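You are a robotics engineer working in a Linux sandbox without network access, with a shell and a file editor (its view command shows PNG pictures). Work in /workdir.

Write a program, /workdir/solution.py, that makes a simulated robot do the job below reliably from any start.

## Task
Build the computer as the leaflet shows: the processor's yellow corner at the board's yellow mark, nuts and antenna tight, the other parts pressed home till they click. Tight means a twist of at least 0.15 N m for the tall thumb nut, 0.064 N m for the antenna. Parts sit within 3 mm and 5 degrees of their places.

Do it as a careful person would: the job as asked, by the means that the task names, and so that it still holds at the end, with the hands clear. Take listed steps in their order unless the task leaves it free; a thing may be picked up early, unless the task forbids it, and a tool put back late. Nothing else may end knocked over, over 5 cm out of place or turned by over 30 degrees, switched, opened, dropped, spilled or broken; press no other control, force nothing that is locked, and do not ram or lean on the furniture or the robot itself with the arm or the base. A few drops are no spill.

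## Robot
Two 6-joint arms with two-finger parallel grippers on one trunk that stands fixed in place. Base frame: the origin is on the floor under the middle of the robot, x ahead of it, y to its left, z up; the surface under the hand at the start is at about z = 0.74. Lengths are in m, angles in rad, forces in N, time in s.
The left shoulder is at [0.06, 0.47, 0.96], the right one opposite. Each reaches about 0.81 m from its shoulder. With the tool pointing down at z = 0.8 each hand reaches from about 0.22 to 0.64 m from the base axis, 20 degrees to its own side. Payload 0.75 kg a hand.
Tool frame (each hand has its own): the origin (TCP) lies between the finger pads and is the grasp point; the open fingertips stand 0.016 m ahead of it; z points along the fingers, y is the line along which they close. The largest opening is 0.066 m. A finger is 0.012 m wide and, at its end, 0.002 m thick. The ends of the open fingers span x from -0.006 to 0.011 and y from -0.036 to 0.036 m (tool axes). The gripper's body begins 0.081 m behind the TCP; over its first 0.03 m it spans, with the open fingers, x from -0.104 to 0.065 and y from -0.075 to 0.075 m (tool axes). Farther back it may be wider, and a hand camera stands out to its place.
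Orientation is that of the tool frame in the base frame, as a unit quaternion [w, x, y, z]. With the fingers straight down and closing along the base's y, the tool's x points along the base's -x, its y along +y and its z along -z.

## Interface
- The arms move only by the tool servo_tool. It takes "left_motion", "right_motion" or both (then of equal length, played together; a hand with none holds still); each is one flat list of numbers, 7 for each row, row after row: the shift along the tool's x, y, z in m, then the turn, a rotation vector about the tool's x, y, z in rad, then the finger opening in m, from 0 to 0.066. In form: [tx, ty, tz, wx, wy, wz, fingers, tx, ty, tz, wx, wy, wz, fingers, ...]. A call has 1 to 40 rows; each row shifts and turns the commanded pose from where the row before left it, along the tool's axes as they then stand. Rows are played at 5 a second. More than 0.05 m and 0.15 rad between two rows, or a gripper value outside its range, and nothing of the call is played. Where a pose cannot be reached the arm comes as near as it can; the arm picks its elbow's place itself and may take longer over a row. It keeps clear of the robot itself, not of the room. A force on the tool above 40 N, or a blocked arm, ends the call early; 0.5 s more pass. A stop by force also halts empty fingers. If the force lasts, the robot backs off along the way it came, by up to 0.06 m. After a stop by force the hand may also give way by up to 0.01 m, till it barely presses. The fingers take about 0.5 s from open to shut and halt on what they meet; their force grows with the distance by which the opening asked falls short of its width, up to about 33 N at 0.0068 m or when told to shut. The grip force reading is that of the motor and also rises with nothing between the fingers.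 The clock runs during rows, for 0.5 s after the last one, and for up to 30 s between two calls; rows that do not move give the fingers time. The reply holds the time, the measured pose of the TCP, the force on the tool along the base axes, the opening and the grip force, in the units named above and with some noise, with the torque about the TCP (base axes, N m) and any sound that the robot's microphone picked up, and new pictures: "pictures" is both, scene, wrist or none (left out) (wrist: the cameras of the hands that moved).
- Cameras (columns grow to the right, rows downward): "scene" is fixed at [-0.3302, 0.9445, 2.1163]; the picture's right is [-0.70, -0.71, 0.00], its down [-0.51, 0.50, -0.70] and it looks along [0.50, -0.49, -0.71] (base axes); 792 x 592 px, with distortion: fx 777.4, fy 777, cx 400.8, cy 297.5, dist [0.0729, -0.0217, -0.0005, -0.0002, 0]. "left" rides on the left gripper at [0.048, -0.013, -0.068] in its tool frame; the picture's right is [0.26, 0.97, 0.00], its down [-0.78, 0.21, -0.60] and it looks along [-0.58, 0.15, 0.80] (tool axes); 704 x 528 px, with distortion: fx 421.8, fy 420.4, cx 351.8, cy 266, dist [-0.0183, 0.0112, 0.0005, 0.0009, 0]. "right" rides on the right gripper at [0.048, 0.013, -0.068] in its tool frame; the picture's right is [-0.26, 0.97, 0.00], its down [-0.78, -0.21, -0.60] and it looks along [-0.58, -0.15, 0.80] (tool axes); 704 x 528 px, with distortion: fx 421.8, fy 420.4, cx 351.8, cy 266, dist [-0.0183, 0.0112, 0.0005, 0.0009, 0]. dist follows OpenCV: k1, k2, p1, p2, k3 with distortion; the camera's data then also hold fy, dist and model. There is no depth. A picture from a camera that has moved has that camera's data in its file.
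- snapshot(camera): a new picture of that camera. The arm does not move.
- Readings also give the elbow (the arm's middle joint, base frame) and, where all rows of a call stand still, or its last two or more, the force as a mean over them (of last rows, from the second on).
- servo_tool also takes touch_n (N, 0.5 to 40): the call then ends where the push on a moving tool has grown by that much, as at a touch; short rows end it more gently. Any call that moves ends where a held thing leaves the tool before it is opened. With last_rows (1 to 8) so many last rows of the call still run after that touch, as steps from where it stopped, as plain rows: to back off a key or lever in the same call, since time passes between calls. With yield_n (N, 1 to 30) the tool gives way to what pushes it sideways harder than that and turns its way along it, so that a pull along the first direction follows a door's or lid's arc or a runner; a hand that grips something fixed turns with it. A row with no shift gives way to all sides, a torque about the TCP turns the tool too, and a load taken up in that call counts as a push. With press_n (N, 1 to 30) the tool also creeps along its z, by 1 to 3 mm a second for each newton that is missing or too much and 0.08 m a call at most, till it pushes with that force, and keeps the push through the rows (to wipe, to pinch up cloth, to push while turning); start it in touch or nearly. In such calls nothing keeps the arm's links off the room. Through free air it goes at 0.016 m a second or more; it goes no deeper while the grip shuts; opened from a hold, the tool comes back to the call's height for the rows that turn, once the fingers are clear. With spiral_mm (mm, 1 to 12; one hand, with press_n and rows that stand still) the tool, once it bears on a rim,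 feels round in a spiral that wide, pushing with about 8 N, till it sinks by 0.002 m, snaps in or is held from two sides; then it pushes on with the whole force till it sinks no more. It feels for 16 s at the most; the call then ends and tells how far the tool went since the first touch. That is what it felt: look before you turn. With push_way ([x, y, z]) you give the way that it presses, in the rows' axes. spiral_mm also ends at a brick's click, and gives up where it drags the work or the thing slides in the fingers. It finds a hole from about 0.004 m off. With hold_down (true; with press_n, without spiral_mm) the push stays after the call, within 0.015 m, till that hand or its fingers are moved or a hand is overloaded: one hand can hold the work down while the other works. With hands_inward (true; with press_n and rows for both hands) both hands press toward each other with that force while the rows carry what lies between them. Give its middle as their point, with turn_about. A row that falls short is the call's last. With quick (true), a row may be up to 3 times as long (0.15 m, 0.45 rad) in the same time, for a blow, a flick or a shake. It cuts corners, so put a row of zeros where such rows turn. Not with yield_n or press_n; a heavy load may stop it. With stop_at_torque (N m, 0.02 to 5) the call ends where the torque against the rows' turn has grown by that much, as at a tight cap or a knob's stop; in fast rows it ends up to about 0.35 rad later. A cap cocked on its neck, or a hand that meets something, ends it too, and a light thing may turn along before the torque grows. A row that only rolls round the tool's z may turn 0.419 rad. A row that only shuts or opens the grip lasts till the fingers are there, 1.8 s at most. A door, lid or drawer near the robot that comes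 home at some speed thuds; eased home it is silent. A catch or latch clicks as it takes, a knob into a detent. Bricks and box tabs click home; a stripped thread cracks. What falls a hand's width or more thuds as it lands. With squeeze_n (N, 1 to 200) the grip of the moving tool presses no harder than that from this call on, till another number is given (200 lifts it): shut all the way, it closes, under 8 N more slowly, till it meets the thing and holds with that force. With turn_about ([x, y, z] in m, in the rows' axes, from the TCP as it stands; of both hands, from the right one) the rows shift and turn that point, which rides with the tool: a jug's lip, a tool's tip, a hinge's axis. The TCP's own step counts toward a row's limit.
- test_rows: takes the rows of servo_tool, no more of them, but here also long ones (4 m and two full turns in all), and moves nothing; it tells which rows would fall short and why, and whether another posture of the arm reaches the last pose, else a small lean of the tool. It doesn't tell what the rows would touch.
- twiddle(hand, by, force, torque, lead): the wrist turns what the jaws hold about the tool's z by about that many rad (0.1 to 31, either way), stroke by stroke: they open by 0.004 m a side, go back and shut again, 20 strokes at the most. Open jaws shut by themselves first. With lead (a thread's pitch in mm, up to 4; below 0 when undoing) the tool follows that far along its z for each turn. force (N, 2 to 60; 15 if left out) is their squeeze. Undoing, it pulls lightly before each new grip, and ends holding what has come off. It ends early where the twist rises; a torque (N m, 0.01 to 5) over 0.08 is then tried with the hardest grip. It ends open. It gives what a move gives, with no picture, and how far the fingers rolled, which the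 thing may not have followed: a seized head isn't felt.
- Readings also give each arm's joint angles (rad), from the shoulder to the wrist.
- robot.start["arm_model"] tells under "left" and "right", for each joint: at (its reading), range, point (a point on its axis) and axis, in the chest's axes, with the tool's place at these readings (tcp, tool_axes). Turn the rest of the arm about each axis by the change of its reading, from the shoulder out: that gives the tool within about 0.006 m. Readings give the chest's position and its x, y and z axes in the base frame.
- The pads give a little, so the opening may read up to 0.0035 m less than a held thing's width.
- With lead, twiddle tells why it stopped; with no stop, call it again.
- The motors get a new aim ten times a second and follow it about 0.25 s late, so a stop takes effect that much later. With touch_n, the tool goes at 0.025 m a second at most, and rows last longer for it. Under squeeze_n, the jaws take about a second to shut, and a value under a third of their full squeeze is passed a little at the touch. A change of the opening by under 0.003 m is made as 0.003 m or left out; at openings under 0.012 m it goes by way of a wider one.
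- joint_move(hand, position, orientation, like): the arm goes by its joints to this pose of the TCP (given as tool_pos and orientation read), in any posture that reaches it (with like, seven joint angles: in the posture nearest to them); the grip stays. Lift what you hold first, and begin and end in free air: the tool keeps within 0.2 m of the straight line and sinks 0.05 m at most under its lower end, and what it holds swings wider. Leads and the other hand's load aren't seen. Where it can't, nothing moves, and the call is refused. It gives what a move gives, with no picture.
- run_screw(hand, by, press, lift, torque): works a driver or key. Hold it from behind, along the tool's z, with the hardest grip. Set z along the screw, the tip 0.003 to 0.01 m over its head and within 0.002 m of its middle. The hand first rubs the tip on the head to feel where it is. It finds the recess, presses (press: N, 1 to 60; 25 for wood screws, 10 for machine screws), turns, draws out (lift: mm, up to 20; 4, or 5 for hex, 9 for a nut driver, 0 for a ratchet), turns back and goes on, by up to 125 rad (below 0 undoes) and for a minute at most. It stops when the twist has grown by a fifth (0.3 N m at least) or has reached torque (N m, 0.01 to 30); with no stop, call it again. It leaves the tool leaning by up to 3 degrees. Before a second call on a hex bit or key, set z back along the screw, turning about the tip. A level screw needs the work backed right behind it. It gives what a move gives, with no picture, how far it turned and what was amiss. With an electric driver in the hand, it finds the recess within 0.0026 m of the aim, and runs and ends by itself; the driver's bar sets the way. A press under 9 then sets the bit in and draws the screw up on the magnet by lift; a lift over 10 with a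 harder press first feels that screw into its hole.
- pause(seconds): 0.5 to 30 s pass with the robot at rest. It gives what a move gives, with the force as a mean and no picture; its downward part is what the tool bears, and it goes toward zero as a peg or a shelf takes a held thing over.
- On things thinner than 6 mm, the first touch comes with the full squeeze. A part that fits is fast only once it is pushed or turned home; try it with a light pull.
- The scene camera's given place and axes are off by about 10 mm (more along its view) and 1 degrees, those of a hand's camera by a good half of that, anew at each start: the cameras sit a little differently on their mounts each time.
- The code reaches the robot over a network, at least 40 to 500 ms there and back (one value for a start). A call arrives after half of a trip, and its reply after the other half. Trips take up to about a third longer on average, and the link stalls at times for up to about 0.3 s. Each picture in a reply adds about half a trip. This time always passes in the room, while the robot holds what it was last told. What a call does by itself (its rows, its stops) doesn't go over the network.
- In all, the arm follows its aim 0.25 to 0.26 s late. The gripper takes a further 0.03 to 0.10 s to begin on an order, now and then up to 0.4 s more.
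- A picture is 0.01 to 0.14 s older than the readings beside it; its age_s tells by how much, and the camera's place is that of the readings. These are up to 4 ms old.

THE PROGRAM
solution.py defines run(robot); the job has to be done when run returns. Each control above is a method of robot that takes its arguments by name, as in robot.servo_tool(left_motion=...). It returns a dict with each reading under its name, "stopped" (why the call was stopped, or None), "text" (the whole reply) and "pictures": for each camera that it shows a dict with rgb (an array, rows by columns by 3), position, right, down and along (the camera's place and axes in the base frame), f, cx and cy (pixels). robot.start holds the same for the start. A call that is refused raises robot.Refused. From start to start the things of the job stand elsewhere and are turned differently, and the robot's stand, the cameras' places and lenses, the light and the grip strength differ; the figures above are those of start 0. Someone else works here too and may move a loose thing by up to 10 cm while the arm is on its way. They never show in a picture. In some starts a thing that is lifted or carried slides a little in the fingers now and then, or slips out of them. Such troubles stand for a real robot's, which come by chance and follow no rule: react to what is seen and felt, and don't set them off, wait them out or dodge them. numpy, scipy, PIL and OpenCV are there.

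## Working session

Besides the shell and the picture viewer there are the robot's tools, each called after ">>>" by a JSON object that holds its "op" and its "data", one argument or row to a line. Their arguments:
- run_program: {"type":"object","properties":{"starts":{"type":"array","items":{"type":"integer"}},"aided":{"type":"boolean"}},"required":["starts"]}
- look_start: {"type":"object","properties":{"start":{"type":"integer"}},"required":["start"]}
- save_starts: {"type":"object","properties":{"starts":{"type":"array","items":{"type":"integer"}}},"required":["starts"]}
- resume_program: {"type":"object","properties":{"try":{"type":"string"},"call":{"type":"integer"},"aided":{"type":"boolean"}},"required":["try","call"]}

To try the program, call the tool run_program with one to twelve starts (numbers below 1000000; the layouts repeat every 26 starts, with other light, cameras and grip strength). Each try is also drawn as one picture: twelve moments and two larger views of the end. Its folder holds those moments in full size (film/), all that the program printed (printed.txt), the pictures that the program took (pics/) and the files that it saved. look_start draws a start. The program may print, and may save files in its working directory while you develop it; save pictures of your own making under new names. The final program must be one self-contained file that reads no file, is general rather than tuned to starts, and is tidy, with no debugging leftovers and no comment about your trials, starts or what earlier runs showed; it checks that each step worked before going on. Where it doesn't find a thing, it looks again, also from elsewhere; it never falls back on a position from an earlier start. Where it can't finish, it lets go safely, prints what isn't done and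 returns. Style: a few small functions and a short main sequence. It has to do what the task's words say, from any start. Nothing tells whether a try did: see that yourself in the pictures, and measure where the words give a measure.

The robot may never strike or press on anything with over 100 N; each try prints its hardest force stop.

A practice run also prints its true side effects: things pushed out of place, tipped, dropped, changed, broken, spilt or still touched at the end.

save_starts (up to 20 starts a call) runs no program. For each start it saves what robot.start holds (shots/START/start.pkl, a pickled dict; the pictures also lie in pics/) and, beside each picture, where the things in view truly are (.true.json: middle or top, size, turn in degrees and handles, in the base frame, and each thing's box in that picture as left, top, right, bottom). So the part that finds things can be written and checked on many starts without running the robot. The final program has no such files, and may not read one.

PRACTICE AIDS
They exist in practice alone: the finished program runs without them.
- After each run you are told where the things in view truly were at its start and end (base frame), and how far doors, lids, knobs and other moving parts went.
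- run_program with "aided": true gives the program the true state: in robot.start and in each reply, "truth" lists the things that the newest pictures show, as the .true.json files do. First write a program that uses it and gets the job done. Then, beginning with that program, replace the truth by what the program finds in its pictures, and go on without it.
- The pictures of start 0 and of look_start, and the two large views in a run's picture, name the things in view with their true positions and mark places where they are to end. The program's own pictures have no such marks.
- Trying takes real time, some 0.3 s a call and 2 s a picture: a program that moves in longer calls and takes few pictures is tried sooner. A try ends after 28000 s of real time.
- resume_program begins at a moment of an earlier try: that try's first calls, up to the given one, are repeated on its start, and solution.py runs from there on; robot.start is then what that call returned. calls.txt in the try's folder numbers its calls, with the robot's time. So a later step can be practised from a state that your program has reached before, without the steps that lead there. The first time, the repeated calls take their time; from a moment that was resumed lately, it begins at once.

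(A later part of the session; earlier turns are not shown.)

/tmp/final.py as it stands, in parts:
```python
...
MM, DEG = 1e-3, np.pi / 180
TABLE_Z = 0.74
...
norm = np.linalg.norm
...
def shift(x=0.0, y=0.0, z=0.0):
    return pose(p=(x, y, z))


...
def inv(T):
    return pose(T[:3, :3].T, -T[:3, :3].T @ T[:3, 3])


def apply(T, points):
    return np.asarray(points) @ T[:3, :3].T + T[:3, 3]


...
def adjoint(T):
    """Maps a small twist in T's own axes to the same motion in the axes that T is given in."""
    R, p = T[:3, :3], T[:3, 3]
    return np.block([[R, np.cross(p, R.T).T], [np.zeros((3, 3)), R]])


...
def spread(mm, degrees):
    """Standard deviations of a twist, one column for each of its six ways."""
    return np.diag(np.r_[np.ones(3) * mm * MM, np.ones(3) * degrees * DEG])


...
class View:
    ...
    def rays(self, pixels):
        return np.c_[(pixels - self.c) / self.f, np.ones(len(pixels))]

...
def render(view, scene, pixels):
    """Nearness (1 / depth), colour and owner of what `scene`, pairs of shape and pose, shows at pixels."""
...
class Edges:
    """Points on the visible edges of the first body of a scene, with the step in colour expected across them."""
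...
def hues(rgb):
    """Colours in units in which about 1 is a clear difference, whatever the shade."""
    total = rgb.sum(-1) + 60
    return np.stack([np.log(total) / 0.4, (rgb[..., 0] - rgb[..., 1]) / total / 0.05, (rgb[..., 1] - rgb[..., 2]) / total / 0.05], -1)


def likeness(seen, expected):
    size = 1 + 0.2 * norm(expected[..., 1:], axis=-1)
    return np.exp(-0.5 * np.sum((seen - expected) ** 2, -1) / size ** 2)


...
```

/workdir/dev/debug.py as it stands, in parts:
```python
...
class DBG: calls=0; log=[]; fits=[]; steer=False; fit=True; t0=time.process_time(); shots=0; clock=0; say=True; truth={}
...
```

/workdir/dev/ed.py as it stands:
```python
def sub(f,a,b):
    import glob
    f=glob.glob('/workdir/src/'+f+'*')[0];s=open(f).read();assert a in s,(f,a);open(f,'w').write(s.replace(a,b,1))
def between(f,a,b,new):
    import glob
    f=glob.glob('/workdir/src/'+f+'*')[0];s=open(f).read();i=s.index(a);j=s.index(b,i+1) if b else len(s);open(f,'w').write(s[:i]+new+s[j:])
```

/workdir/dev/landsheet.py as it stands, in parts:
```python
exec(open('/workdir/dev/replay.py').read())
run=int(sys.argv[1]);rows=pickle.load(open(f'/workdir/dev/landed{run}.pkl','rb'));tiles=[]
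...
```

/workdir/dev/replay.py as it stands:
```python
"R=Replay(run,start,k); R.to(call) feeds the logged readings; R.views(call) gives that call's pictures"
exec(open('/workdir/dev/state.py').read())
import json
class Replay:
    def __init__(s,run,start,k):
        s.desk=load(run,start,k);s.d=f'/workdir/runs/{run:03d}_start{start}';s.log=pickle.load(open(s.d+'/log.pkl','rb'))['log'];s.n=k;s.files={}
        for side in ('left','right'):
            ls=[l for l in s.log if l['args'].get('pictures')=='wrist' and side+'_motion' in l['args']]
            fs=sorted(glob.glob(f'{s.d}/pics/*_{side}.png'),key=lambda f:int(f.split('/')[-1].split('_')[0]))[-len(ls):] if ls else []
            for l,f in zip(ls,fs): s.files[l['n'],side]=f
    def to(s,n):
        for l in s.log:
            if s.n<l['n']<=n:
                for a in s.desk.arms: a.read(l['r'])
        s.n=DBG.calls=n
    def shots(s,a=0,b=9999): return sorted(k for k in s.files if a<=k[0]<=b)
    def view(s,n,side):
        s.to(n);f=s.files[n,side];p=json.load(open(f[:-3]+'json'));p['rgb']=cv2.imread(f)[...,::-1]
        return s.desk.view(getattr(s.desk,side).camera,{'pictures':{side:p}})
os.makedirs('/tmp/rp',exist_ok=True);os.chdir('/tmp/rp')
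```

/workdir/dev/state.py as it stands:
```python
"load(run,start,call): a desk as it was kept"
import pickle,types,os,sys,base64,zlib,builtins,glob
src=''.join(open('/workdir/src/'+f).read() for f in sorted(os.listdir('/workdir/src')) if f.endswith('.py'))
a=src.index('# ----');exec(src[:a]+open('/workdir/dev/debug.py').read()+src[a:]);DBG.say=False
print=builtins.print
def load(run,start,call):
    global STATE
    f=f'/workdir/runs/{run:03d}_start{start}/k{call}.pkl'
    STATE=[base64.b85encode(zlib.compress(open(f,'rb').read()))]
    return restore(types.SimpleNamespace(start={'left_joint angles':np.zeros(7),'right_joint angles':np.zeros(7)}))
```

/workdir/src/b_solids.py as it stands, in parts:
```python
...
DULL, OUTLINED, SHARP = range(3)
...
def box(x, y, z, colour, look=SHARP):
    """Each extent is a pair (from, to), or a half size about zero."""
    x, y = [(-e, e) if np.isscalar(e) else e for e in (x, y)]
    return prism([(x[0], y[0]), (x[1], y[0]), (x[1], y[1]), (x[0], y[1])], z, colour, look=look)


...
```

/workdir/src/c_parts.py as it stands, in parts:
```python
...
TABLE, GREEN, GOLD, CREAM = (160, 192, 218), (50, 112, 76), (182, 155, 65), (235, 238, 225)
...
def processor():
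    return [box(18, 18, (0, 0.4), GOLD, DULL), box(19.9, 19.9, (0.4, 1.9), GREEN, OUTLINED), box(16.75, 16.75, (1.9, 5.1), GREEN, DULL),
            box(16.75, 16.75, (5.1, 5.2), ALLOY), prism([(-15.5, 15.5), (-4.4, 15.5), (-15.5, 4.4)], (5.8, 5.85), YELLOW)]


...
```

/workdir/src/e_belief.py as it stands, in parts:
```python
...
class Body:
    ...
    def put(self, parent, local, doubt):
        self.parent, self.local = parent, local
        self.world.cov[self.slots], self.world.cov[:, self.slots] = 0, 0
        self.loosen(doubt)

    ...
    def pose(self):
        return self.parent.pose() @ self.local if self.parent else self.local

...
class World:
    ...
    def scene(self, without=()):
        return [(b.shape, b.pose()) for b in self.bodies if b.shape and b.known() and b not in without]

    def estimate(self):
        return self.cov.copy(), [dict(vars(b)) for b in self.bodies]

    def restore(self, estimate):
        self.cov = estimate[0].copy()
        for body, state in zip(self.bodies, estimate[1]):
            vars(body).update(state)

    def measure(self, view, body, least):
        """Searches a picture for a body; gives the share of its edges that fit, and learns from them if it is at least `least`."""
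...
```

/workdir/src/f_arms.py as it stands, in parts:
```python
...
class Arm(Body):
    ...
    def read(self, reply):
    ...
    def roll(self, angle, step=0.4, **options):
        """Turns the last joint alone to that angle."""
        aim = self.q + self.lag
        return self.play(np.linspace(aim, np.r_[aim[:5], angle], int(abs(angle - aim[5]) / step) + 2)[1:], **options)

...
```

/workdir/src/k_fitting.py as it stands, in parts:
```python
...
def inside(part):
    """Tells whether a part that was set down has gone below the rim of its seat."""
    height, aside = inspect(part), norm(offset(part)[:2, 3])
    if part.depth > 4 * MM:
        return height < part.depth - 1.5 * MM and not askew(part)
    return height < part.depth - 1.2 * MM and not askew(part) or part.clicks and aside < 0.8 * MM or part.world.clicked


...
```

View /workdir/dev/s.png

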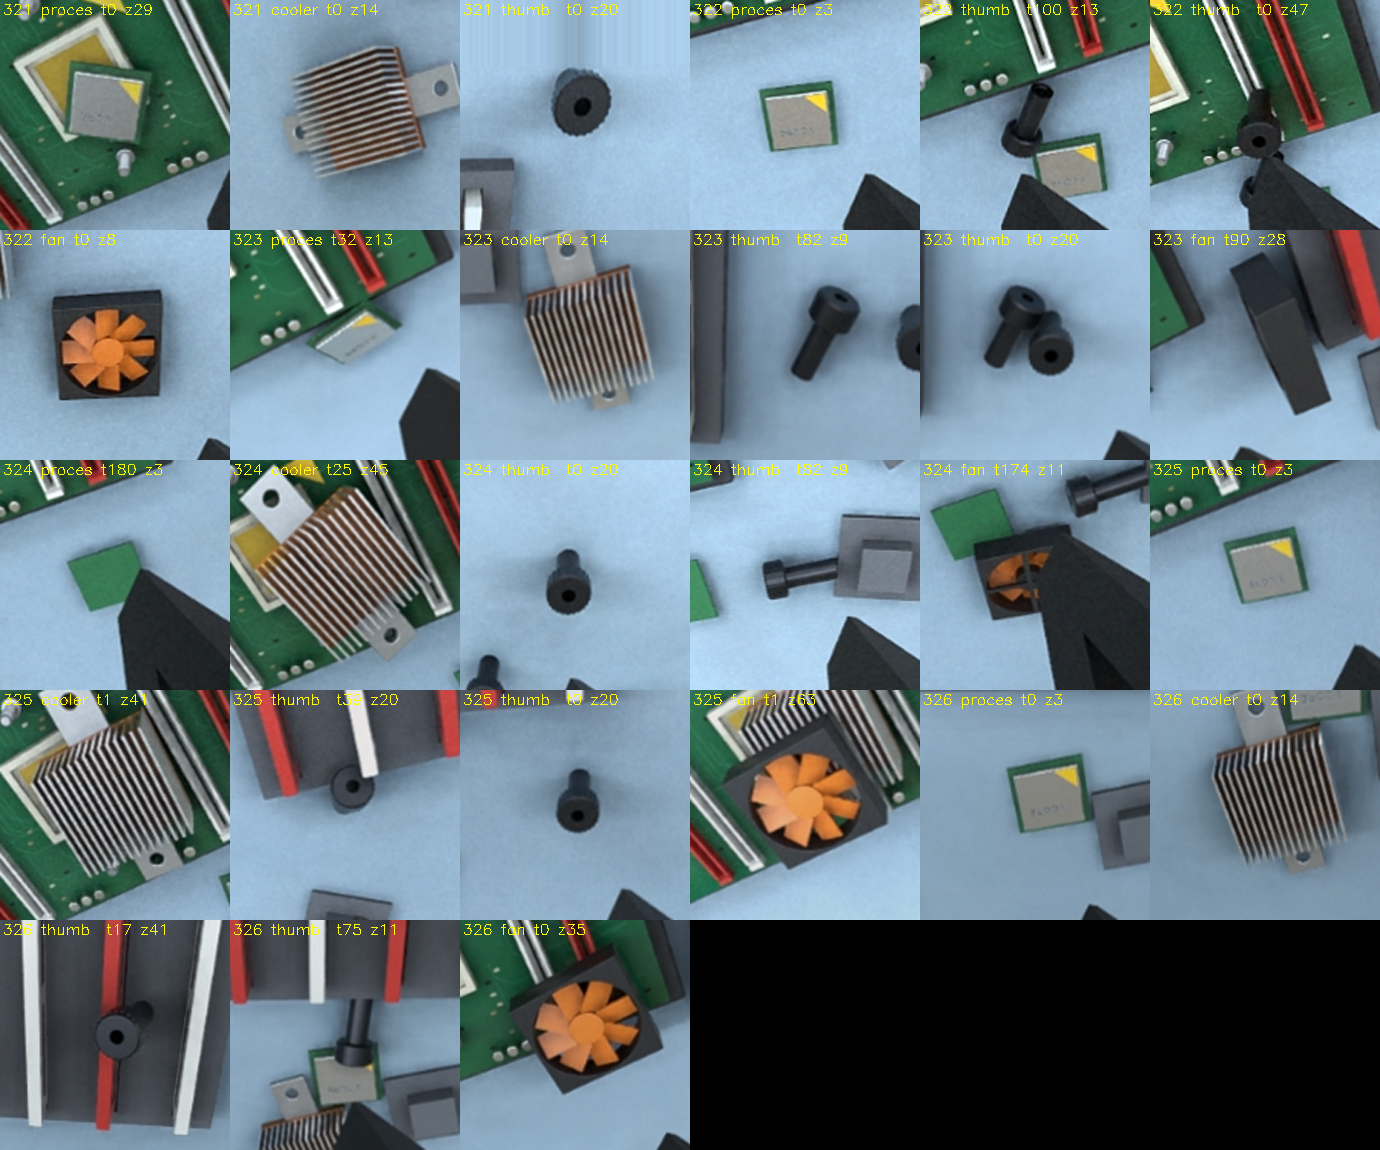

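```bash
cd /workdir && cat > dev/po.py <<'EOF'
class Likeness:
    """Rates poses of a shape by how much of a picture it explains that `scene` does not."""

    def __init__(self, view, shape, scene):
        self.view, self.middle = view, (shape.low + shape.high) / 2
        grid = np.stack(np.meshgrid(*[np.arange(0, n, 2.0) for n in view.size]), -1)
        near, colour, _ = render(view, scene, grid.reshape(-1, 2))
        seen, expected = hues(cv2.GaussianBlur(view.rgb, (0, 0), 1.0)[::2, ::2]), hues(colour).reshape(*grid.shape[:2], 3)
        known = np.max([likeness(seen, np.roll(expected, by, (0, 1))) for by in itertools.product((-2, 0, 2), repeat=2)], 0)
        turns, place = Rotation.random(150, 0).as_matrix(), view.T @ shift(z=0.3)
        self.ways, points, colours, self.areas = -turns[:, 2], [], [], []
        for R in turns:
            T = place @ pose(R) @ shift(*-self.middle)
            corners = view.pixels(apply(inv(view.T) @ T, shape.corners))
            low, high = corners.min(0), corners.max(0)
            pixels = np.random.default_rng(0).uniform(low, high, (500, 2))
            nearness, colour, owner = render(view, [(shape, T)], pixels)
            on = np.resize(np.flatnonzero(owner == 0), 80)
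            points.append(apply(inv(T) @ view.T, view.rays(pixels[on]) / nearness[on, None]) - self.middle)
            colours.append(hues(colour[on]))
            self.areas.append(np.mean(owner == 0) * np.prod(high - low))
        palette, self.kinds = np.unique(np.round(np.concatenate(colours)), axis=0, return_inverse=True)
        self.points, self.kinds, self.areas = np.float32(points), self.kinds.reshape(len(turns), -1), self.areas / np.mean(self.areas)
        self.gain = np.float32([likeness(seen, hue) - known + P.novel * (1 - known) - P.bias for hue in palette])
        self.near = near.reshape(known.shape)

    def __call__(self, R, p):
        C = inv(self.view.T)
        R, p = np.float32(C[:3, :3] @ R), np.float32(apply(C, p))
        k = np.argmax(-np.einsum("nij,ni->nj", R, p) @ self.ways.T, 1)
        points = self.points[k] @ R.transpose(0, 2, 1) + p[:, None]
        pixels = self.view.pixels(points)
        shown = self.view.inside(pixels)
        u, v = np.int32(pixels * shown[..., None] / 2 + 0.5).transpose(2, 0, 1)
        shown &= self.near[v, u] * (points[..., 2] - 0.004) < 1
        return np.mean(self.gain[self.kinds[k], v, u] * shown, 1) * self.areas[k]


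def pick_out(views, shape, scene, around, count=5):
    raters, rng, size = [Likeness(view, shape, scene) for view in views], np.random.default_rng(0), norm(shape.high - shape.low)
    low = shape.corners[::max(1,len(shape.corners)//60)] - raters[0].middle

    def rate(R, p):
        sunk = np.maximum(TABLE_Z - p[:, 2] - (R[:, 2] @ low.T).min(1), 0)
        return np.mean([rater(R, p) for rater in raters], 0) - P.sunk * sunk - P.far * norm(p[:, :2] - around, axis=1) ** 2

    p = rng.uniform((*around - 0.17, TABLE_Z), (*around + 0.17, TABLE_Z + 0.08), (40000, 3))
    R = Rotation.random(len(p), 0).as_matrix()
    for step, kept, tries in P.plan:
        best = np.argsort(-rate(R, p))[:kept] if len(p)==40000 else np.argsort(-score)[:kept]
        R, p = np.repeat(R[best], tries, 0), np.repeat(p[best], tries, 0)
        noise = rng.normal(size=(len(p), 6)) * step * (np.arange(len(p)) % tries > 0)[:, None] * rng.uniform(.2,1.2,(len(p),1))
        R, p = Rotation.from_rotvec(noise[:, 3:]).as_matrix() @ R, p + noise[:, :3] * size * 0.3
        score = rate(R, p).reshape(-1, tries)
        best = np.argmax(score, 1) + np.arange(len(score)) * tries
        R, p, score = R[best], p[best], score.max(1)
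    found = []
    for k in np.argsort(-score):
        if len(found) < count and all(norm(p[k] - q) > size / 4 or np.abs(np.abs(R[k].T @ T[:3, :3]).max(0)).min() < 0.93 or R[k][:,2]@T[:3,2]<.9 for _, T, q in found):
            found.append((score[k], pose(R[k], p[k]) @ shift(*-raters[0].middle), p[k]))
    return [f[:2] for f in found]
class P: novel=0.2;bias=0.1;sunk=30;far=4;plan=[(1.0,300,40),(.7,200,40),(.5,150,40),(.35,100,40),(.25,80,40),(.18,60,40),(.12,50,40),(.08,40,40),(.05,40,40)]
EOF
cat > dev/tpo.py <<'EOF'
exec(open('/workdir/dev/replay.py').read());exec(open('/workdir/dev/po.py').read())
import time
DBG.draw=False;DBG.fit=False
rows=pickle.load(open(f'/workdir/dev/landed61.pkl','rb'));tiles=[];names=sys.argv[1].split(',')
for r in rows:
    if r['truth'] is None or not any(n in r['name'] for n in names): continue
    views=[]
    for k in r['ks']:
        R=Replay(61,r['start'],k);n,side=R.shots(k,k)[0];v=R.view(n,side);desk=R.desk;v.scene=desk.scene();views.append(v)
    part=[p for p in desk.parts if p.name==r['name'] and not p.known()][-1];t=time.time()
    L0=Likeness;Likeness=lambda v,s,_:L0(v,s,v.scene)
    found=pick_out(views,part.shape,None,r['at'][:2]);Likeness=L0;mid=(part.shape.low+part.shape.high)/2;out=[]
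    for s,T in found:
        before=desk.estimate();part.put(desk.top,T,adjoint(shift(*mid))@spread(3,6));sh=desk.measure(v,part,.3);T2=part.pose();desk.restore(before)
        out.append('%.2f e%.2f d%.0f t%.0f>d%.0f t%.0f'%(s,sh,norm(apply(T,mid)-r['truth']['centre'])*1e3,np.arccos(T[2,2])/DEG,norm(apply(T2,mid)-r['truth']['centre'])*1e3,np.arccos(T2[2,2])/DEG))
    print(r['start'],r['name'][:7],'t',r['truth']['tilt'],'%.0fs'%(time.time()-t),' | '.join(out[:4]),flush=True)
EOF
(python3 dev/tpo.py processor,cooler,fan > /tmp/o1 2>&1 &) ; python3 dev/tpo.py nut > /tmp/o2 2>&1; sleep 45; cat /tmp/o1 /tmp/o2
```

```text
321 process t 0 2s 0.57 e0.81 d7 t6>d7 t2 | 0.45 e0.61 d9 t22>d7 t12 | 0.41 e0.73 d8 t18>d8 t21 | 0.39 e0.51 d9 t40>d10 t40
321 cooler t 0 3s 0.35 e0.43 d16 t13>d14 t27 | 0.34 e0.41 d22 t27>d21 t23 | 0.29 e0.50 d13 t18>d11 t4 | 0.25 e0.26 d35 t55>d34 t55
322 process t 0 2s 0.27 e0.38 d16 t19>d16 t16 | 0.21 e0.45 d13 t37>d12 t35 | 0.12 e0.45 d22 t44>d21 t35 | 0.11 e0.40 d229 t109>d232 t107
322 fan t 0 3s 0.89 e0.82 d5 t3>d4 t0 | 0.68 e0.29 d17 t21>d16 t21 | 0.66 e0.42 d18 t26>d19 t20 | 0.64 e0.47 d10 t11>d12 t12
323 process t 32 3s 0.12 e0.00 d241 t40>d240 t40 | 0.12 e0.00 d259 t39>d258 t39 | 0.10 e0.00 d238 t10>d238 t10 | 0.08 e0.00 d239 t38>d239 t38
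323 cooler t 0 3s 0.28 e0.58 d11 t4>d9 t2 | 0.28 e0.60 d9 t22>d8 t3 | 0.26 e0.34 d20 t47>d14 t42 | 0.23 e0.35 d32 t65>d30 t63
323 fan t 90 2s 0.29 e0.52 d17 t93>d14 t99 | 0.24 e0.61 d11 t94>d10 t89 | 0.22 e0.67 d17 t91>d14 t91 | 0.19 e0.44 d27 t81>d27 t72
324 process t 180 3s 0.50 e0.41 d7 t7>d5 t5 | 0.40 e0.37 d14 t17>d13 t15 | 0.37 e0.17 d14 t29>d14 t29 | 0.30 e0.19 d25 t133>d24 t133
324 cooler t 25 3s 0.45 e0.65 d23 t9>d23 t8 | 0.41 e0.50 d7 t35>d3 t30 | 0.39 e0.45 d23 t33>d21 t32 | 0.39 e0.36 d18 t19>d18 t16
324 fan t 174 2s 0.45 e0.73 d7 t4>d5 t6 | 0.43 e0.65 d12 t166>d11 t173 | 0.37 e0.68 d13 t170>d10 t173 | 0.36 e0.35 d48 t142>d48 t149
325 process t 0 2s 0.35 e0.94 d14 t14>d11 t2 | 0.14 e0.39 d26 t41>d26 t40 | 0.14 e0.57 d25 t15>d23 t6 | 0.06 e0.39 d30 t42>d29 t38
325 cooler t 1 2s 0.62 e0.60 d5 t14>d6 t13 | 0.57 e0.68 d4 t25>d8 t18 | 0.55 e0.39 d13 t40>d14 t41 | 0.53 e0.48 d9 t27>d9 t23
325 fan t 1 1s 0.91 e0.68 d7 t6>d4 t2 | 0.90 e0.24 d18 t35>d19 t34 | 0.88 e0.33 d21 t25>d19 t17 | 0.86 e0.35 d20 t24>d19 t19
326 process t 0 2s 0.44 e0.81 d15 t15>d14 t2 | 0.40 e0.76 d12 t14>d11 t4 | 0.27 e0.17 d23 t36>d22 t36 | 0.25 e0.39 d16 t23>d16 t36
326 cooler t 0 2s 0.43 e0.18 d24 t28>d23 t28 | 0.38 e0.20 d35 t45>d35 t45 | 0.38 e0.41 d22 t15>d14 t5 | 0.36 e0.16 d29 t69>d28 t69
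326 fan t 0 1s 0.90 e0.60 d11 t20>d12 t19 | 0.89 e0.53 d11 t16>d12 t9
321 thumb n t 0 2s 0.14 e0.33 d120 t98>d120 t100 | 0.13 e0.92 d129 t105>d129 t97 | 0.12 e0.90 d128 t90>d129 t90 | 0.10 e0.15 d115 t83>d115 t83
322 thumb n t 100 2s 0.66 e0.88 d3 t100>d4 t100 | 0.65 e0.83 d3 t93>d4 t100 | 0.65 e0.85 d3 t87>d4 t97 | 0.54 e0.55 d10 t32>d10 t42
322 thumb n t 0 2s 0.74 e0.70 d10 t1>d9 t2 | 0.67 e0.78 d9 t5>d8 t0 | 0.64 e0.45 d6 t32>d7 t28 | 0.63 e0.46 d12 t48>d12 t49
323 thumb n t 82 2s 0.72 e0.94 d8 t79>d8 t81 | 0.66 e0.95 d10 t80>d8 t80 | 0.65 e0.94 d8 t94>d7 t82 | 0.61 e0.73 d13 t64>d11 t74
323 thumb n t 0 2s 0.84 e0.14 d9 t42>d8 t42 | 0.82 e0.28 d5 t53>d5 t53 | 0.82 e0.20 d5 t32>d5 t32 | 0.81 e0.43 d8 t92>d6 t94
324 thumb n t 0 2s 0.47 e0.28 d14 t151>d13 t151 | 0.45 e0.47 d7 t30>d7 t27 | 0.44 e0.30 d10 t38>d9 t38 | 0.44 e0.45 d14 t142>d15 t143
324 thumb n t 82 2s 0.11 e0.12 d151 t37>d151 t37 | 0.11 e0.29 d152 t71>d152 t71 | 0.10 e0.53 d157 t110>d157 t110 | 0.10 e0.33 d153 t110>d153 t116
325 thumb n t 39 2s 0.10 e0.28 d16 t170>d16 t170 | -0.06 e0.00 d132 t43>d131 t43 | -0.06 e0.00 d139 t120>d138 t120 | -0.06 e0.00 d126 t78>d126 t77
325 thumb n t 0 2s 0.44 e0.97 d9 t3>d7 t1 | 0.42 e0.25 d9 t154>d7 t154 | 0.42 e0.85 d3 t18>d4 t6 | 0.41 e0.42 d9 t41>d10 t38
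326 thumb n t 17 2s 0.30 e0.45 d147 t59>d150 t58 | 0.28 e0.62 d149 t25>d149 t26 | 0.28 e0.61 d145 t27>d144 t28 | 0.28 e0.52 d147 t144>d147 t145
326 thumb n t 75 3s 0.50 e0.46 d70 t36>d67 t38 | 0.50 e0.47 d75 t108>d74 t108 | 0.50 e0.20 d67 t96>d66 t96 | 0.49 e0.39 d78 t83>d78 t86
```

```bash
cd /workdir && python3 - <<'EOF'
import re
s=open('dev/po.py').read()
s=s.replace("* shown, 1) * self.areas[k]","* shown, 1) * self.areas[k] * (0.33 / np.maximum(p[:, 2], 0.2)) ** 2")
open('dev/po.py','w').write(s)
s=open('dev/tpo.py').read()
s+='''
    if len(sys.argv)>2:
        for v in views:
            c=v.pixels(apply(inv(v.T),np.array(r['truth']['centre'])));im=np.clip(v.rgb,0,255).astype(np.uint8)[...,::-1].copy();L=Likeness(v,part.shape,v.scene)
            g=cv2.resize(np.uint8(np.clip(L.gain.max(0)*127+127,0,255)),(704,528));g=np.dstack([g]*3)
            e=Edges(v,[(part.shape,found[0][1])],3)
            for p in v.pixels(apply(inv(v.T)@found[0][1],e.points)): cv2.circle(im,tuple(int(x) for x in p),0,(0,255,255))
            for a in (im,g): tiles.append(cv2.resize(cv2.getRectSubPix(a,(130,130),tuple(map(float,c))),(170,170)))
            cv2.putText(tiles[-2],f"{r['start']} t{r['truth']['tilt']}",(2,14),0,.5,(0,255,255),1)
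if tiles:
    tiles+=[tiles[0]*0]*(-len(tiles)%8)
    cv2.imwrite('/workdir/dev/'+sys.argv[2],np.vstack([np.hstack(tiles[i:i+8]) for i in range(0,len(tiles),8)]))
'''
open('dev/tpo.py','w').write(s)
EOF
(python3 dev/tpo.py processor,cooler,fan s2.png > /tmp/o1 2>&1 &) ; python3 dev/tpo.py nut s.png > /tmp/o2 2>&1; sleep 30; cat /tmp/o1 /tmp/o2 | cut -c1-100
```

```text
321 process t 0 3s 0.67 e0.94 d6 t2>d6 t2 | 0.50 e0.89 d16 t11>d13 t2 | 0.50 e0.48 d9 t42>d10 t41 | 
321 cooler t 0 3s 0.39 e0.41 d21 t23>d19 t20 | 0.31 e0.09 d188 t87>d188 t87 | 0.30 e0.31 d29 t37>d27
322 process t 0 2s 0.24 e0.50 d14 t23>d14 t25 | 0.22 e0.39 d16 t35>d16 t33 | 0.21 e0.66 d12 t18>d11 
322 fan t 0 2s 0.86 e0.82 d4 t0>d4 t0 | 0.71 e0.46 d16 t25>d17 t14 | 0.71 e0.46 d18 t23>d18 t19 | 0.
323 process t 32 2s 0.41 e0.00 d246 t10>d246 t10 | 0.38 e0.00 d241 t42>d241 t42 | 0.36 e0.00 d249 t4
323 cooler t 0 4s 0.26 e0.22 d19 t44>d18 t44 | 0.22 e0.23 d46 t78>d45 t78 | 0.21 e0.19 d26 t54>d25 t
323 fan t 90 2s 0.30 e0.47 d35 t92>d33 t94 | 0.29 e0.69 d11 t96>d9 t92 | 0.28 e0.20 d34 t92>d33 t92 
324 process t 180 3s 0.41 e0.44 d7 t8>d7 t2 | 0.29 e0.33 d24 t112>d24 t98 | 0.28 e0.42 d26 t25>d29 t
324 cooler t 25 3s 0.54 e0.41 d7 t48>d8 t49 | 0.53 e0.51 d13 t11>d15 t14 | 0.49 e0.29 d13 t28>d13 t2
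324 fan t 174 3s 0.34 e0.38 d175 t153>d175 t152 | 0.34 e0.54 d169 t160>d163 t161 | 0.33 e0.74 d6 t17
325 process t 0 2s 0.17 e0.15 d29 t32>d29 t32 | 0.07 e0.44 d26 t49>d26 t40 | 0.01 e0.27 d26 t129>d25
325 cooler t 1 2s 0.79 e0.60 d8 t12>d6 t13 | 0.74 e0.83 d5 t23>d5 t1 | 0.72 e0.40 d10 t49>d13 t50 | 
325 fan t 1 2s 1.26 e0.69 d7 t4>d4 t2 | 1.20 e0.42 d6 t11>d6 t21 | 1.18 e0.30 d9 t26>d7 t21 | 1.17 e
326 process t 0 2s 0.47 e0.90 d16 t11>d14 t2 | 0.34 e0.26 d21 t27>d21 t27 | 0.24 e0.57 d19 t27>d17 t
326 cooler t 0 2s 0.48 e0.14 d29 t41>d29 t41 | 0.44 e0.31 d26 t22>d24 t25 | 0.44 e0.33 d29 t68>d28 t
326 fan t 0 2s 1.01 e0.81 d11 t14>d8 t1 | 0.98 e0.80 d8 t20>d8 t1 | 0.87 e0.58 d10 t33>d11 t28 | 0.8
321 thumb n t 0 2s 0.36 e1.00 d129 t87>d129 t84 | 0.29 e0.35 d124 t120>d123 t119 | 0.28 e0.75 d132 t
322 thumb n t 100 2s 0.64 e0.85 d3 t93>d4 t99 | 0.63 e0.61 d6 t73>d6 t79 | 0.62 e0.72 d3 t84>d3 t89 
322 thumb n t 0 3s 0.79 e0.79 d8 t2>d7 t1 | 0.78 e0.78 d8 t4>d6 t1 | 0.73 e0.72 d9 t5>d9 t2 | 0.73 e
323 thumb n t 82 3s 0.97 e0.89 d12 t88>d9 t83 | 0.95 e0.94 d9 t76>d8 t80 | 0.89 e0.91 d10 t80>d8 t81
323 thumb n t 0 3s 1.10 e0.35 d15 t34>d14 t31 | 1.08 e0.39 d13 t48>d14 t49 | 1.06 e0.27 d11 t34>d10 
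324 thumb n t 0 2s 0.58 e0.93 d5 t10>d4 t1 | 0.53 e0.93 d6 t6>d5 t1 | 0.52 e0.49 d10 t45>d11 t44 | 0
324 thumb n t 82 2s 0.29 e0.34 d156 t35>d156 t35 | 0.29 e0.37 d157 t103>d161 t96 | 0.28 e0.32 d158 t
325 thumb n t 39 3s 0.10 e0.31 d17 t152>d18 t151 | 0.01 e0.00 d191 t63>d191 t63 | 0.01 e0.41 d193 t1
325 thumb n t 0 2s 0.49 e0.95 d11 t23>d6 t1 | 0.49 e0.94 d6 t4>d5 t0 | 0.46 e0.38 d17 t142>d16 t141 
326 thumb n t 17 3s 0.24 e0.33 d12 t157>d11 t156 | 0.23 e0.67 d18 t49>d23 t51 | 0.23 e0.66 d11 t11>d
326 thumb n t 75 2s 0.44 e0.71 d8 t112>d8 t109 | 0.44 e0.70 d10 t69>d9 t72 | 0.42 e0.32 d58 t48>d60 
```

View /workdir/dev/s.png

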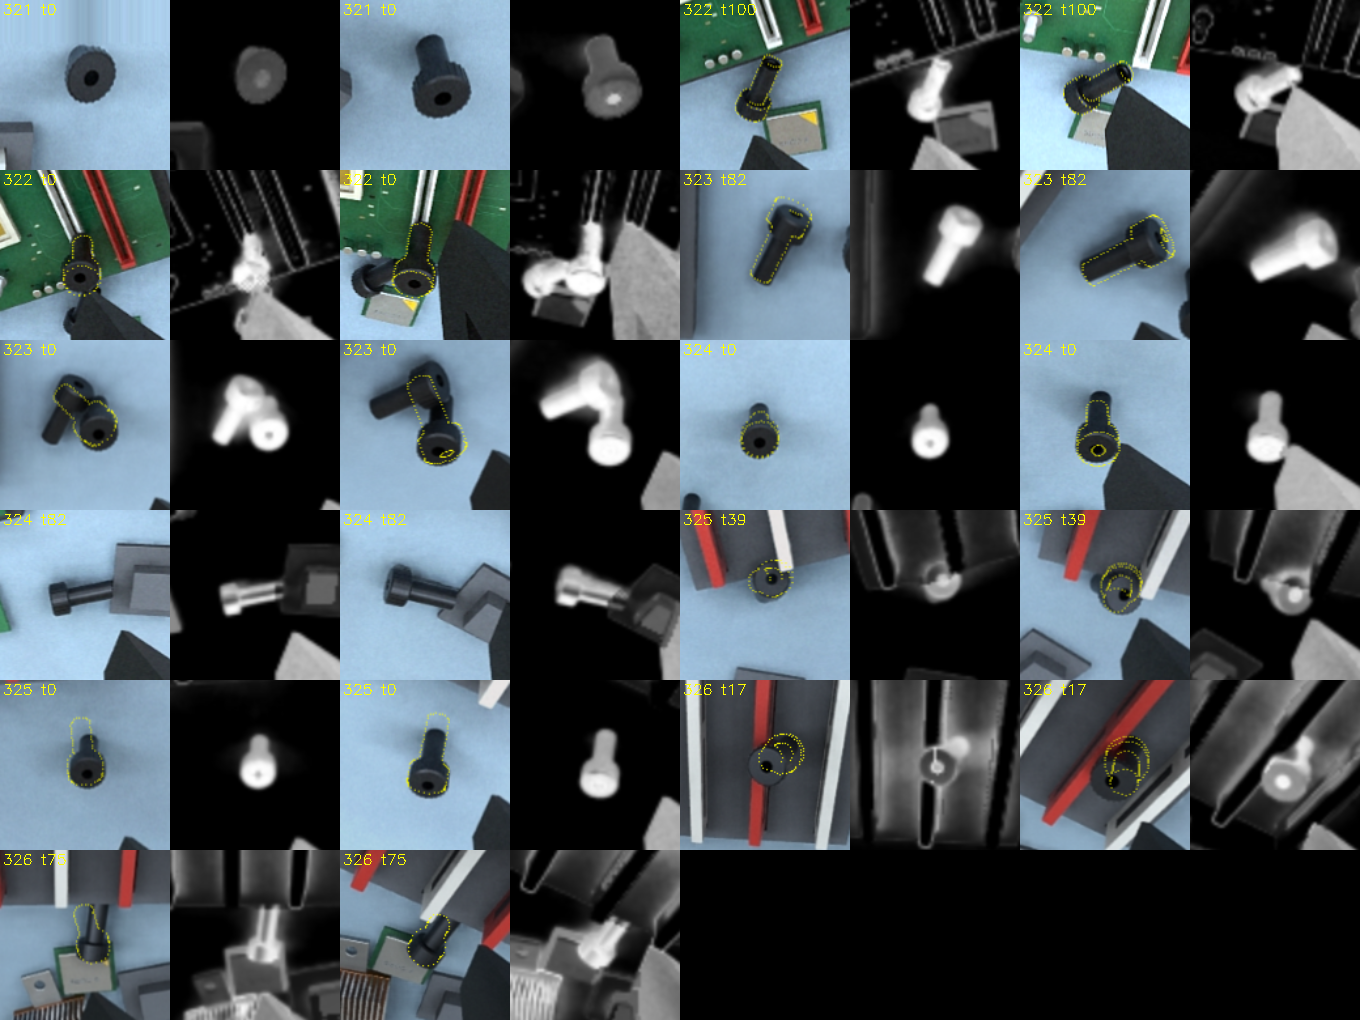

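View /workdir/dev/s2.png

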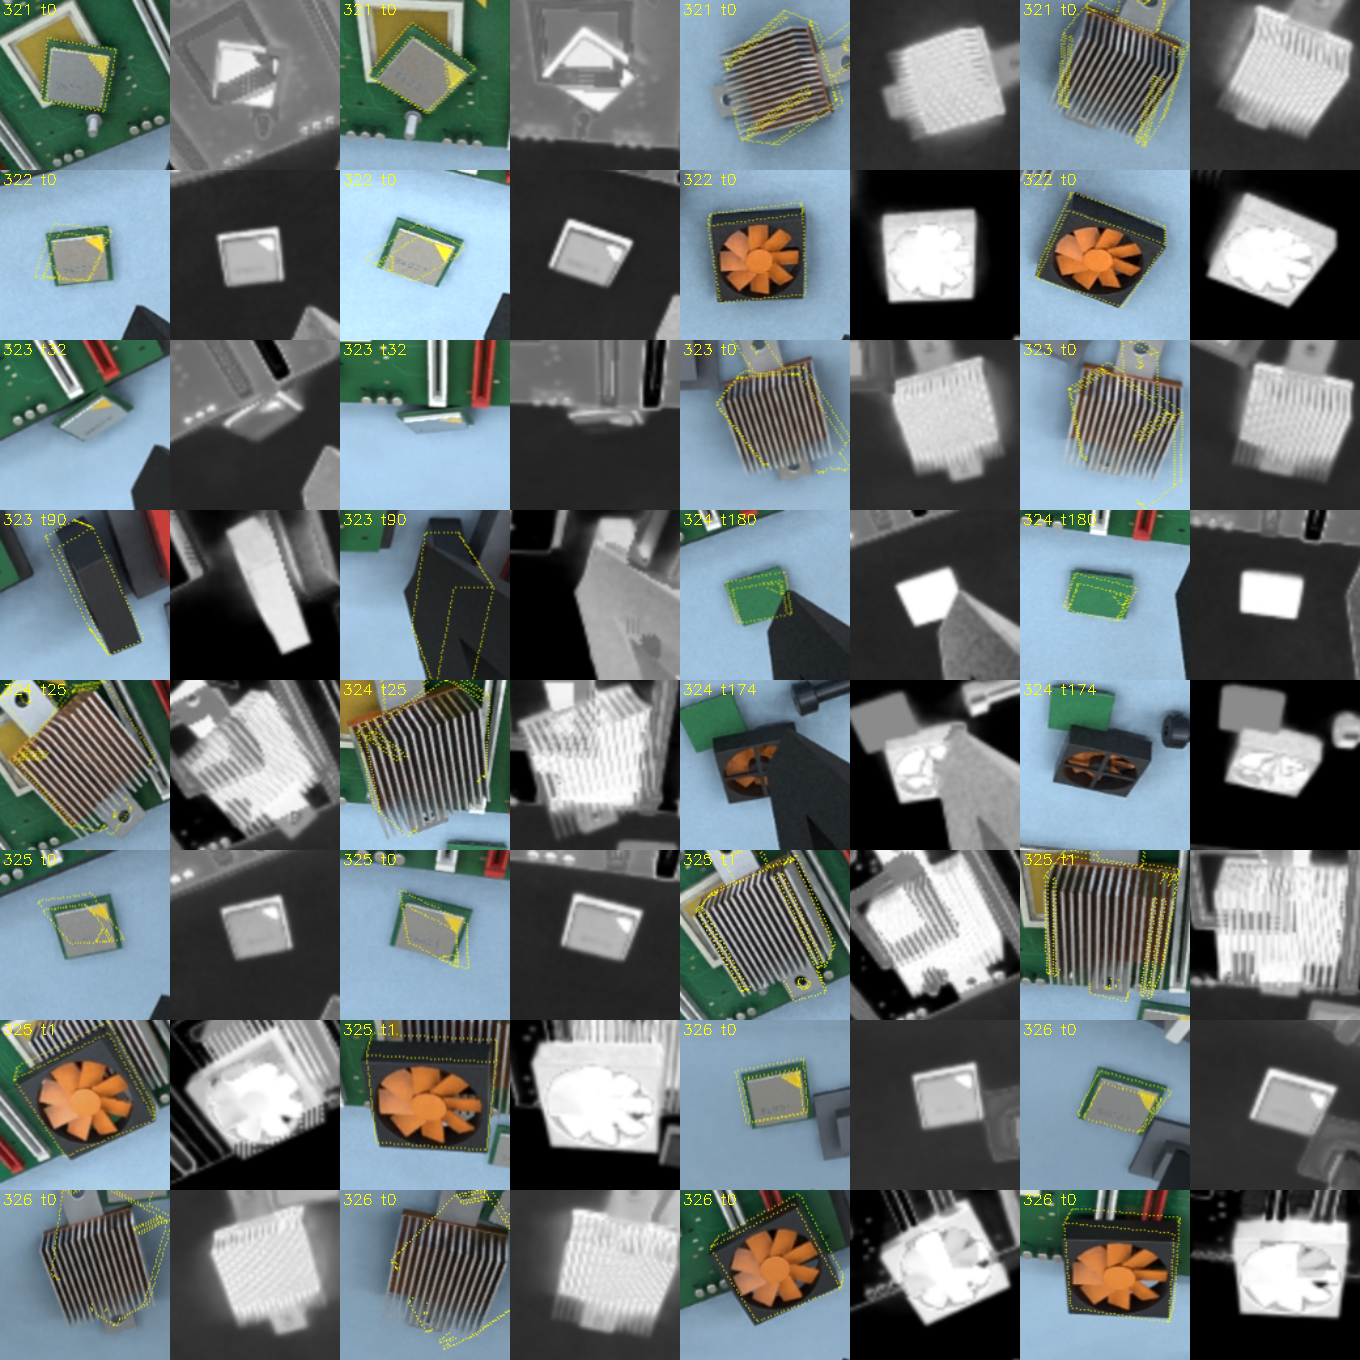

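```bash
cd /workdir && python3 - <<'EOF'
exec(open('/workdir/dev/ed.py').read())
sub('c',"box(18, 18, (0, 0.4), GOLD, DULL), box(19.9","box(18, 18, (0, 0.4), GREEN, DULL), box(19.9")
s=open('dev/po.py').read()
s=s[:s.index('def pick_out')].replace("likeness(seen, hue) - known","likeness(seen, hue) ** P.power - known")+'''
def pick_out(raters, shape, around, flat, count=4):
    """The likeliest poses of a shape near a place, lying flat on one of its sides or else anyhow."""
    rng, size, middle = np.random.default_rng(len(raters)), norm(shape.high - shape.low), (shape.low + shape.high) / 2
    corners = shape.corners[ConvexHull(shape.corners).vertices] - middle
    R = Rotation.random(P.first, rng)
    if flat:
        R = Rotation.from_rotvec(rng.uniform(-np.pi, np.pi, (len(R), 1)) * Z) * Rotation.create_group("O")[rng.integers(24, size=len(R))]
    R, p = R.as_matrix(), np.c_[rng.normal(around, 0.06, (len(R), 2)), rng.uniform(-0.04, 0.05, len(R))]
    for step, kept in P.plan:
        p[:, 2] = np.maximum(p[:, 2], 0)
        centres = p + Z * (TABLE_Z - (R[:, 2] @ corners.T).min(1, keepdims=True))
        score = np.mean([rater(R, centres) for rater in raters], 0) - P.far * norm(p[:, :2] - around, axis=1) ** 2 - P.high * (p[:,2]>0)
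        tries = P.tries if len(p) < P.first else 1
        best = np.argmax(score.reshape(-1, tries), 1) + np.arange(0, len(p), tries)
        best = best[np.argsort(-score[best])[:kept]]
        found = [(score[k], pose(R[k], centres[k]) @ shift(*-middle)) for k in best]
        best = np.repeat(best, P.tries)
        noise = rng.normal(size=(len(best), 6)) * step * (np.arange(len(best)) % P.tries / P.tries)[:, None]
        R, p = Rotation.from_rotvec(noise[:, 3:] * (Z if flat else 1)).as_matrix() @ R[best], p[best] + noise[:, :3] * size * 0.3
    out=[]
    for s,T in found:
        if all(norm(apply(T,middle)-apply(U,middle))>size/6 or T[:3,2]@U[:3,2]<.93 for _,U in out): out.append((s,T))
    return out[:count]
from scipy.spatial import ConvexHull
class P: novel=0.3;bias=0.1;power=.5;far=8;high=0.02;first=30000;tries=40;plan=[(1.5,300),(1,200),(.7,150),(.5,100),(.35,80),(.25,60),(.18,50),(.12,40),(.08,40),(.05,40),(0,40)]
'''
open('dev/po.py','w').write(s)
s=open('dev/tpo.py').read()
a=s.index("    L0=Likeness");b=s.index("    if len(sys.argv)>2")
s=s[:a]+'''    raters=[Likeness(v,part.shape,v.scene) for v in views];mid=(part.shape.low+part.shape.high)/2;out=[]
    for flat in (1,0):
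      for s,T in pick_out(raters,part.shape,r['at'][:2],flat):
        before=desk.estimate();part.put(desk.top,T,adjoint(shift(*mid))@spread(3,6));sh=desk.measure(v,part,.3);T2=part.pose();desk.restore(before)
        s2=np.mean([L(T2[None,:3,:3],apply(T2,mid)[None]) for L in raters])
        out.append((s+sh*.5,T2,'%s%.2f e%.2f %.2f d%.0f t%.0f'%('RF'[flat],s,sh,s2,norm(apply(T2,mid)-r['truth']['centre'])*1e3,np.arccos(T2[2,2])/DEG)))
    found=sorted(out,key=lambda o:-o[0])
    print(r['start'],r['name'][:7],'t',r['truth']['tilt'],'%.0fs'%(time.time()-t),' | '.join(o[2] for o in found[:4]),flush=True)
'''+s[b:]
open('dev/tpo.py','w').write(s)
EOF
(python3 dev/tpo.py processor,cooler,fan s2.png > /tmp/o1 2>&1 &) ; python3 dev/tpo.py nut s.png > /tmp/o2 2>&1; sleep 30; cat /tmp/o1 /tmp/o2 | cut -c1-140
```

```text
321 process t 0 4s F0.98 e0.94 0.97 d7 t1 | R0.97 e0.80 0.95 d7 t1 | F0.77 e0.87 0.80 d16 t2 | R0.82 e0.49 0.77 d12 t12
321 cooler t 0 5s F0.59 e0.60 0.51 d8 t0 | R0.65 e0.45 0.55 d20 t26 | R0.59 e0.49 0.40 d17 t8 | R0.59 e0.22 0.59 d30 t37
322 process t 0 4s F0.69 e0.99 0.67 d4 t1 | R0.69 e0.99 0.66 d4 t1 | R0.60 e0.93 0.63 d7 t2 | R0.58 e0.49 0.53 d13 t40
322 fan t 0 3s F1.12 e0.82 1.10 d4 t0 | R1.11 e0.83 1.07 d4 t0
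323 process t 32 4s F0.24 e0.37 0.19 d30 t179 | F0.25 e0.14 0.54 d231 t90 | R0.26 e0.00 0.24 d32 t165 | R0.25 e0.00 0.54 d233 t136
323 cooler t 0 4s F0.57 e0.60 0.55 d9 t0 | R0.54 e0.44 0.48 d15 t5 | R0.50 e0.35 0.42 d16 t29 | R0.52 e0.19 0.53 d35 t10
323 fan t 90 3s R0.40 e0.64 0.31 d10 t90 | R0.49 e0.45 0.36 d30 t104 | F0.34 e0.70 0.41 d8 t89 | R0.42 e0.48 0.31 d18 t101
324 process t 180 4s R1.09 e0.94 0.92 d5 t177 | F1.09 e0.92 0.92 d4 t177 | F1.03 e0.90 0.85 d11 t177 | R0.97 e0.87 0.92 d27 t83
324 cooler t 25 4s R0.84 e0.47 0.61 d9 t23 | F0.78 e0.53 0.38 d13 t6 | R0.83 e0.41 0.65 d9 t29 | R0.81 e0.37 0.67 d6 t50
324 fan t 174 3s F0.82 e0.55 0.66 d178 t177 | R0.85 e0.50 0.51 d189 t132 | R0.81 e0.54 0.77 d175 t132 | F0.79 e0.51 0.62 d169 t175
325 process t 0 2s R0.75 e1.00 0.72 d6 t0 | F0.75 e1.00 0.73 d4 t1 | R0.59 e0.54 0.49 d11 t15 | R0.55 e0.53 0.41 d15 t20
325 cooler t 1 3s F1.13 e0.84 1.14 d5 t1 | R1.12 e0.55 0.77 d20 t6 | R1.10 e0.56 0.79 d6 t13 | R1.05 e0.59 0.90 d5 t14
325 fan t 1 2s F1.61 e0.65 1.44 d9 t1 | R1.58 e0.66 1.47 d10 t2 | F1.52 e0.69 1.44 d4 t2 | R1.50 e0.70 1.31 d4 t2
326 process t 0 2s F0.89 e0.96 0.74 d9 t1 | R0.87 e0.96 0.87 d9 t0
326 cooler t 0 3s F0.70 e0.63 0.67 d10 t0 | R0.80 e0.17 0.80 d33 t38 | R0.79 e0.16 0.79 d40 t50 | R0.75 e0.19 0.75 d39 t28
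326 fan t 0 2s R1.30 e0.81 1.12 d8 t1 | R1.25 e0.82 1.17 d8 t0 | F1.24 e0.80 1.10 d8 t0 | F1.18 e0.82 1.20 d9 t0
321 thumb n t 0 4s R0.50 e0.61 0.57 d127 t110 | F0.31 e0.87 0.35 d129 t90 | R0.39 e0.38 0.50 d126 t144 | R0.35 e0.41 0.26 d131 t58
322 thumb n t 100 4s R0.92 e0.84 0.82 d4 t100 | F0.91 e0.85 0.80 d5 t97 | R0.84 e0.83 0.76 d13 t110 | F0.83 e0.78 0.78 d8 t93
322 thumb n t 0 3s F0.97 e0.89 0.92 d5 t1 | F1.02 e0.76 0.78 d8 t3 | R1.05 e0.70 0.90 d8 t1 | R0.97 e0.49 0.92 d23 t117
323 thumb n t 82 2s R1.41 e0.91 1.40 d8 t80 | F1.30 e0.91 1.24 d8 t82 | R1.25 e0.66 1.14 d9 t98
323 thumb n t 0 4s R1.41 e0.42 1.20 d17 t40 | F1.30 e0.50 1.18 d18 t90 | R1.35 e0.37 1.04 d10 t72 | R1.35 e0.37 1.18 d10 t139
324 thumb n t 0 3s F0.91 e0.93 0.86 d4 t0 | R0.90 e0.93 0.83 d4 t0 | F0.89 e0.95 0.82 d7 t1 | R0.83 e0.93 0.71 d5 t1
324 thumb n t 82 4s R0.74 e0.39 0.56 d165 t113 | R0.75 e0.37 0.89 d157 t137 | R0.74 e0.34 0.53 d161 t96 | R0.75 e0.31 0.79 d158 t146
325 thumb n t 39 4s R0.35 e0.80 0.26 d6 t38 | R0.37 e0.56 0.28 d18 t58 | F0.33 e0.52 0.22 d19 t3 | R0.35 e0.46 0.18 d25 t144
325 thumb n t 0 4s F0.82 e0.96 0.77 d5 t0 | R0.79 e0.96 0.76 d5 t1 | R0.69 e0.66 0.47 d7 t98 | R0.75 e0.53 0.71 d9 t35
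326 thumb n t 17 4s R0.44 e0.82 0.29 d9 t17 | R0.48 e0.46 0.38 d17 t14 | F0.43 e0.54 0.36 d11 t3 | R0.43 e0.38 0.34 d7 t157
326 thumb n t 75 4s R0.80 e0.65 0.76 d8 t87 | F0.76 e0.67 0.66 d8 t87 | R0.74 e0.71 0.75 d9 t71 | F0.68 e0.44 0.42 d61 t92
```

```bash
cd /workdir && cat > /tmp/v.py <<'EOF'
exec(open('/workdir/dev/replay.py').read())
rows=pickle.load(open(f'/workdir/dev/landed61.pkl','rb'));tiles=[]
for r in rows:
    if r['truth'] is None or r['name']!='fan' or r['start'] not in (322,324): continue
    for k in r['ks']:
        R=Replay(61,r['start'],k);n,side=R.shots(k,k)[0];v=R.view(n,side)
        c=v.pixels(apply(inv(v.T),np.array(r['truth']['centre'])));im=cv2.getRectSubPix(np.clip(v.rgb*1.5,0,255).astype(np.uint8),(110,110),tuple(map(float,c)))
        tiles.append(cv2.resize(im,(340,340),interpolation=cv2.INTER_CUBIC)[...,::-1])
cv2.imwrite('/workdir/dev/s.png',np.hstack(tiles))
EOF
python3 /tmp/v.py; cat dev/ed.py dev/make.py dev/xb.py dev/xc.py
```

```text
def sub(f,a,b):
    import glob
    f=glob.glob('/workdir/src/'+f+'*')[0];s=open(f).read();assert a in s,(f,a);open(f,'w').write(s.replace(a,b,1))
def between(f,a,b,new):
    import glob
    f=glob.glob('/workdir/src/'+f+'*')[0];s=open(f).read();i=s.index(a);j=s.index(b,i+1) if b else len(s);open(f,'w').write(s[:i]+new+s[j:])
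"make.py [experiment.py ...] [state.pkl ...]: writes solution.py from src, the debug hooks and an experiment"
import sys,os,base64,zlib
src=''.join(open('/workdir/src/'+f).read() for f in sorted(os.listdir('/workdir/src')) if f.endswith('.py'))
a=src.index('# ----')
src=src[:a]+open('/workdir/dev/debug.py').read()+src[a:]+'\nSTATE=[]\n'
for f in sys.argv[1:]: src+='\nSTATE+=[%r]\n'%base64.b85encode(zlib.compress(open(f,'rb').read())) if f.endswith('.pkl') else '\n'+open(f).read()
src+='''
_run=run
def run(robot):
    try:
        if not STATE: begin(robot)
        _run(robot)
    except Exception: print(traceback.format_exc());tell(traceback.format_exc()[-300:])
    finally: dump()
'''
open('/workdir/solution.py','w').write(src)
def run(robot):
    desk=restore(robot)
    build(desk)
    for arm in desk.arms: park(arm)
def run(robot):
    desk=restore(robot)
    part=[p for p in desk.parts if not p.done][0]
    try: persist(desk,install,part)
    except (Failed,Hopeless) as e: tell('stop',e)
    persist(desk,hands_off,desk)
```

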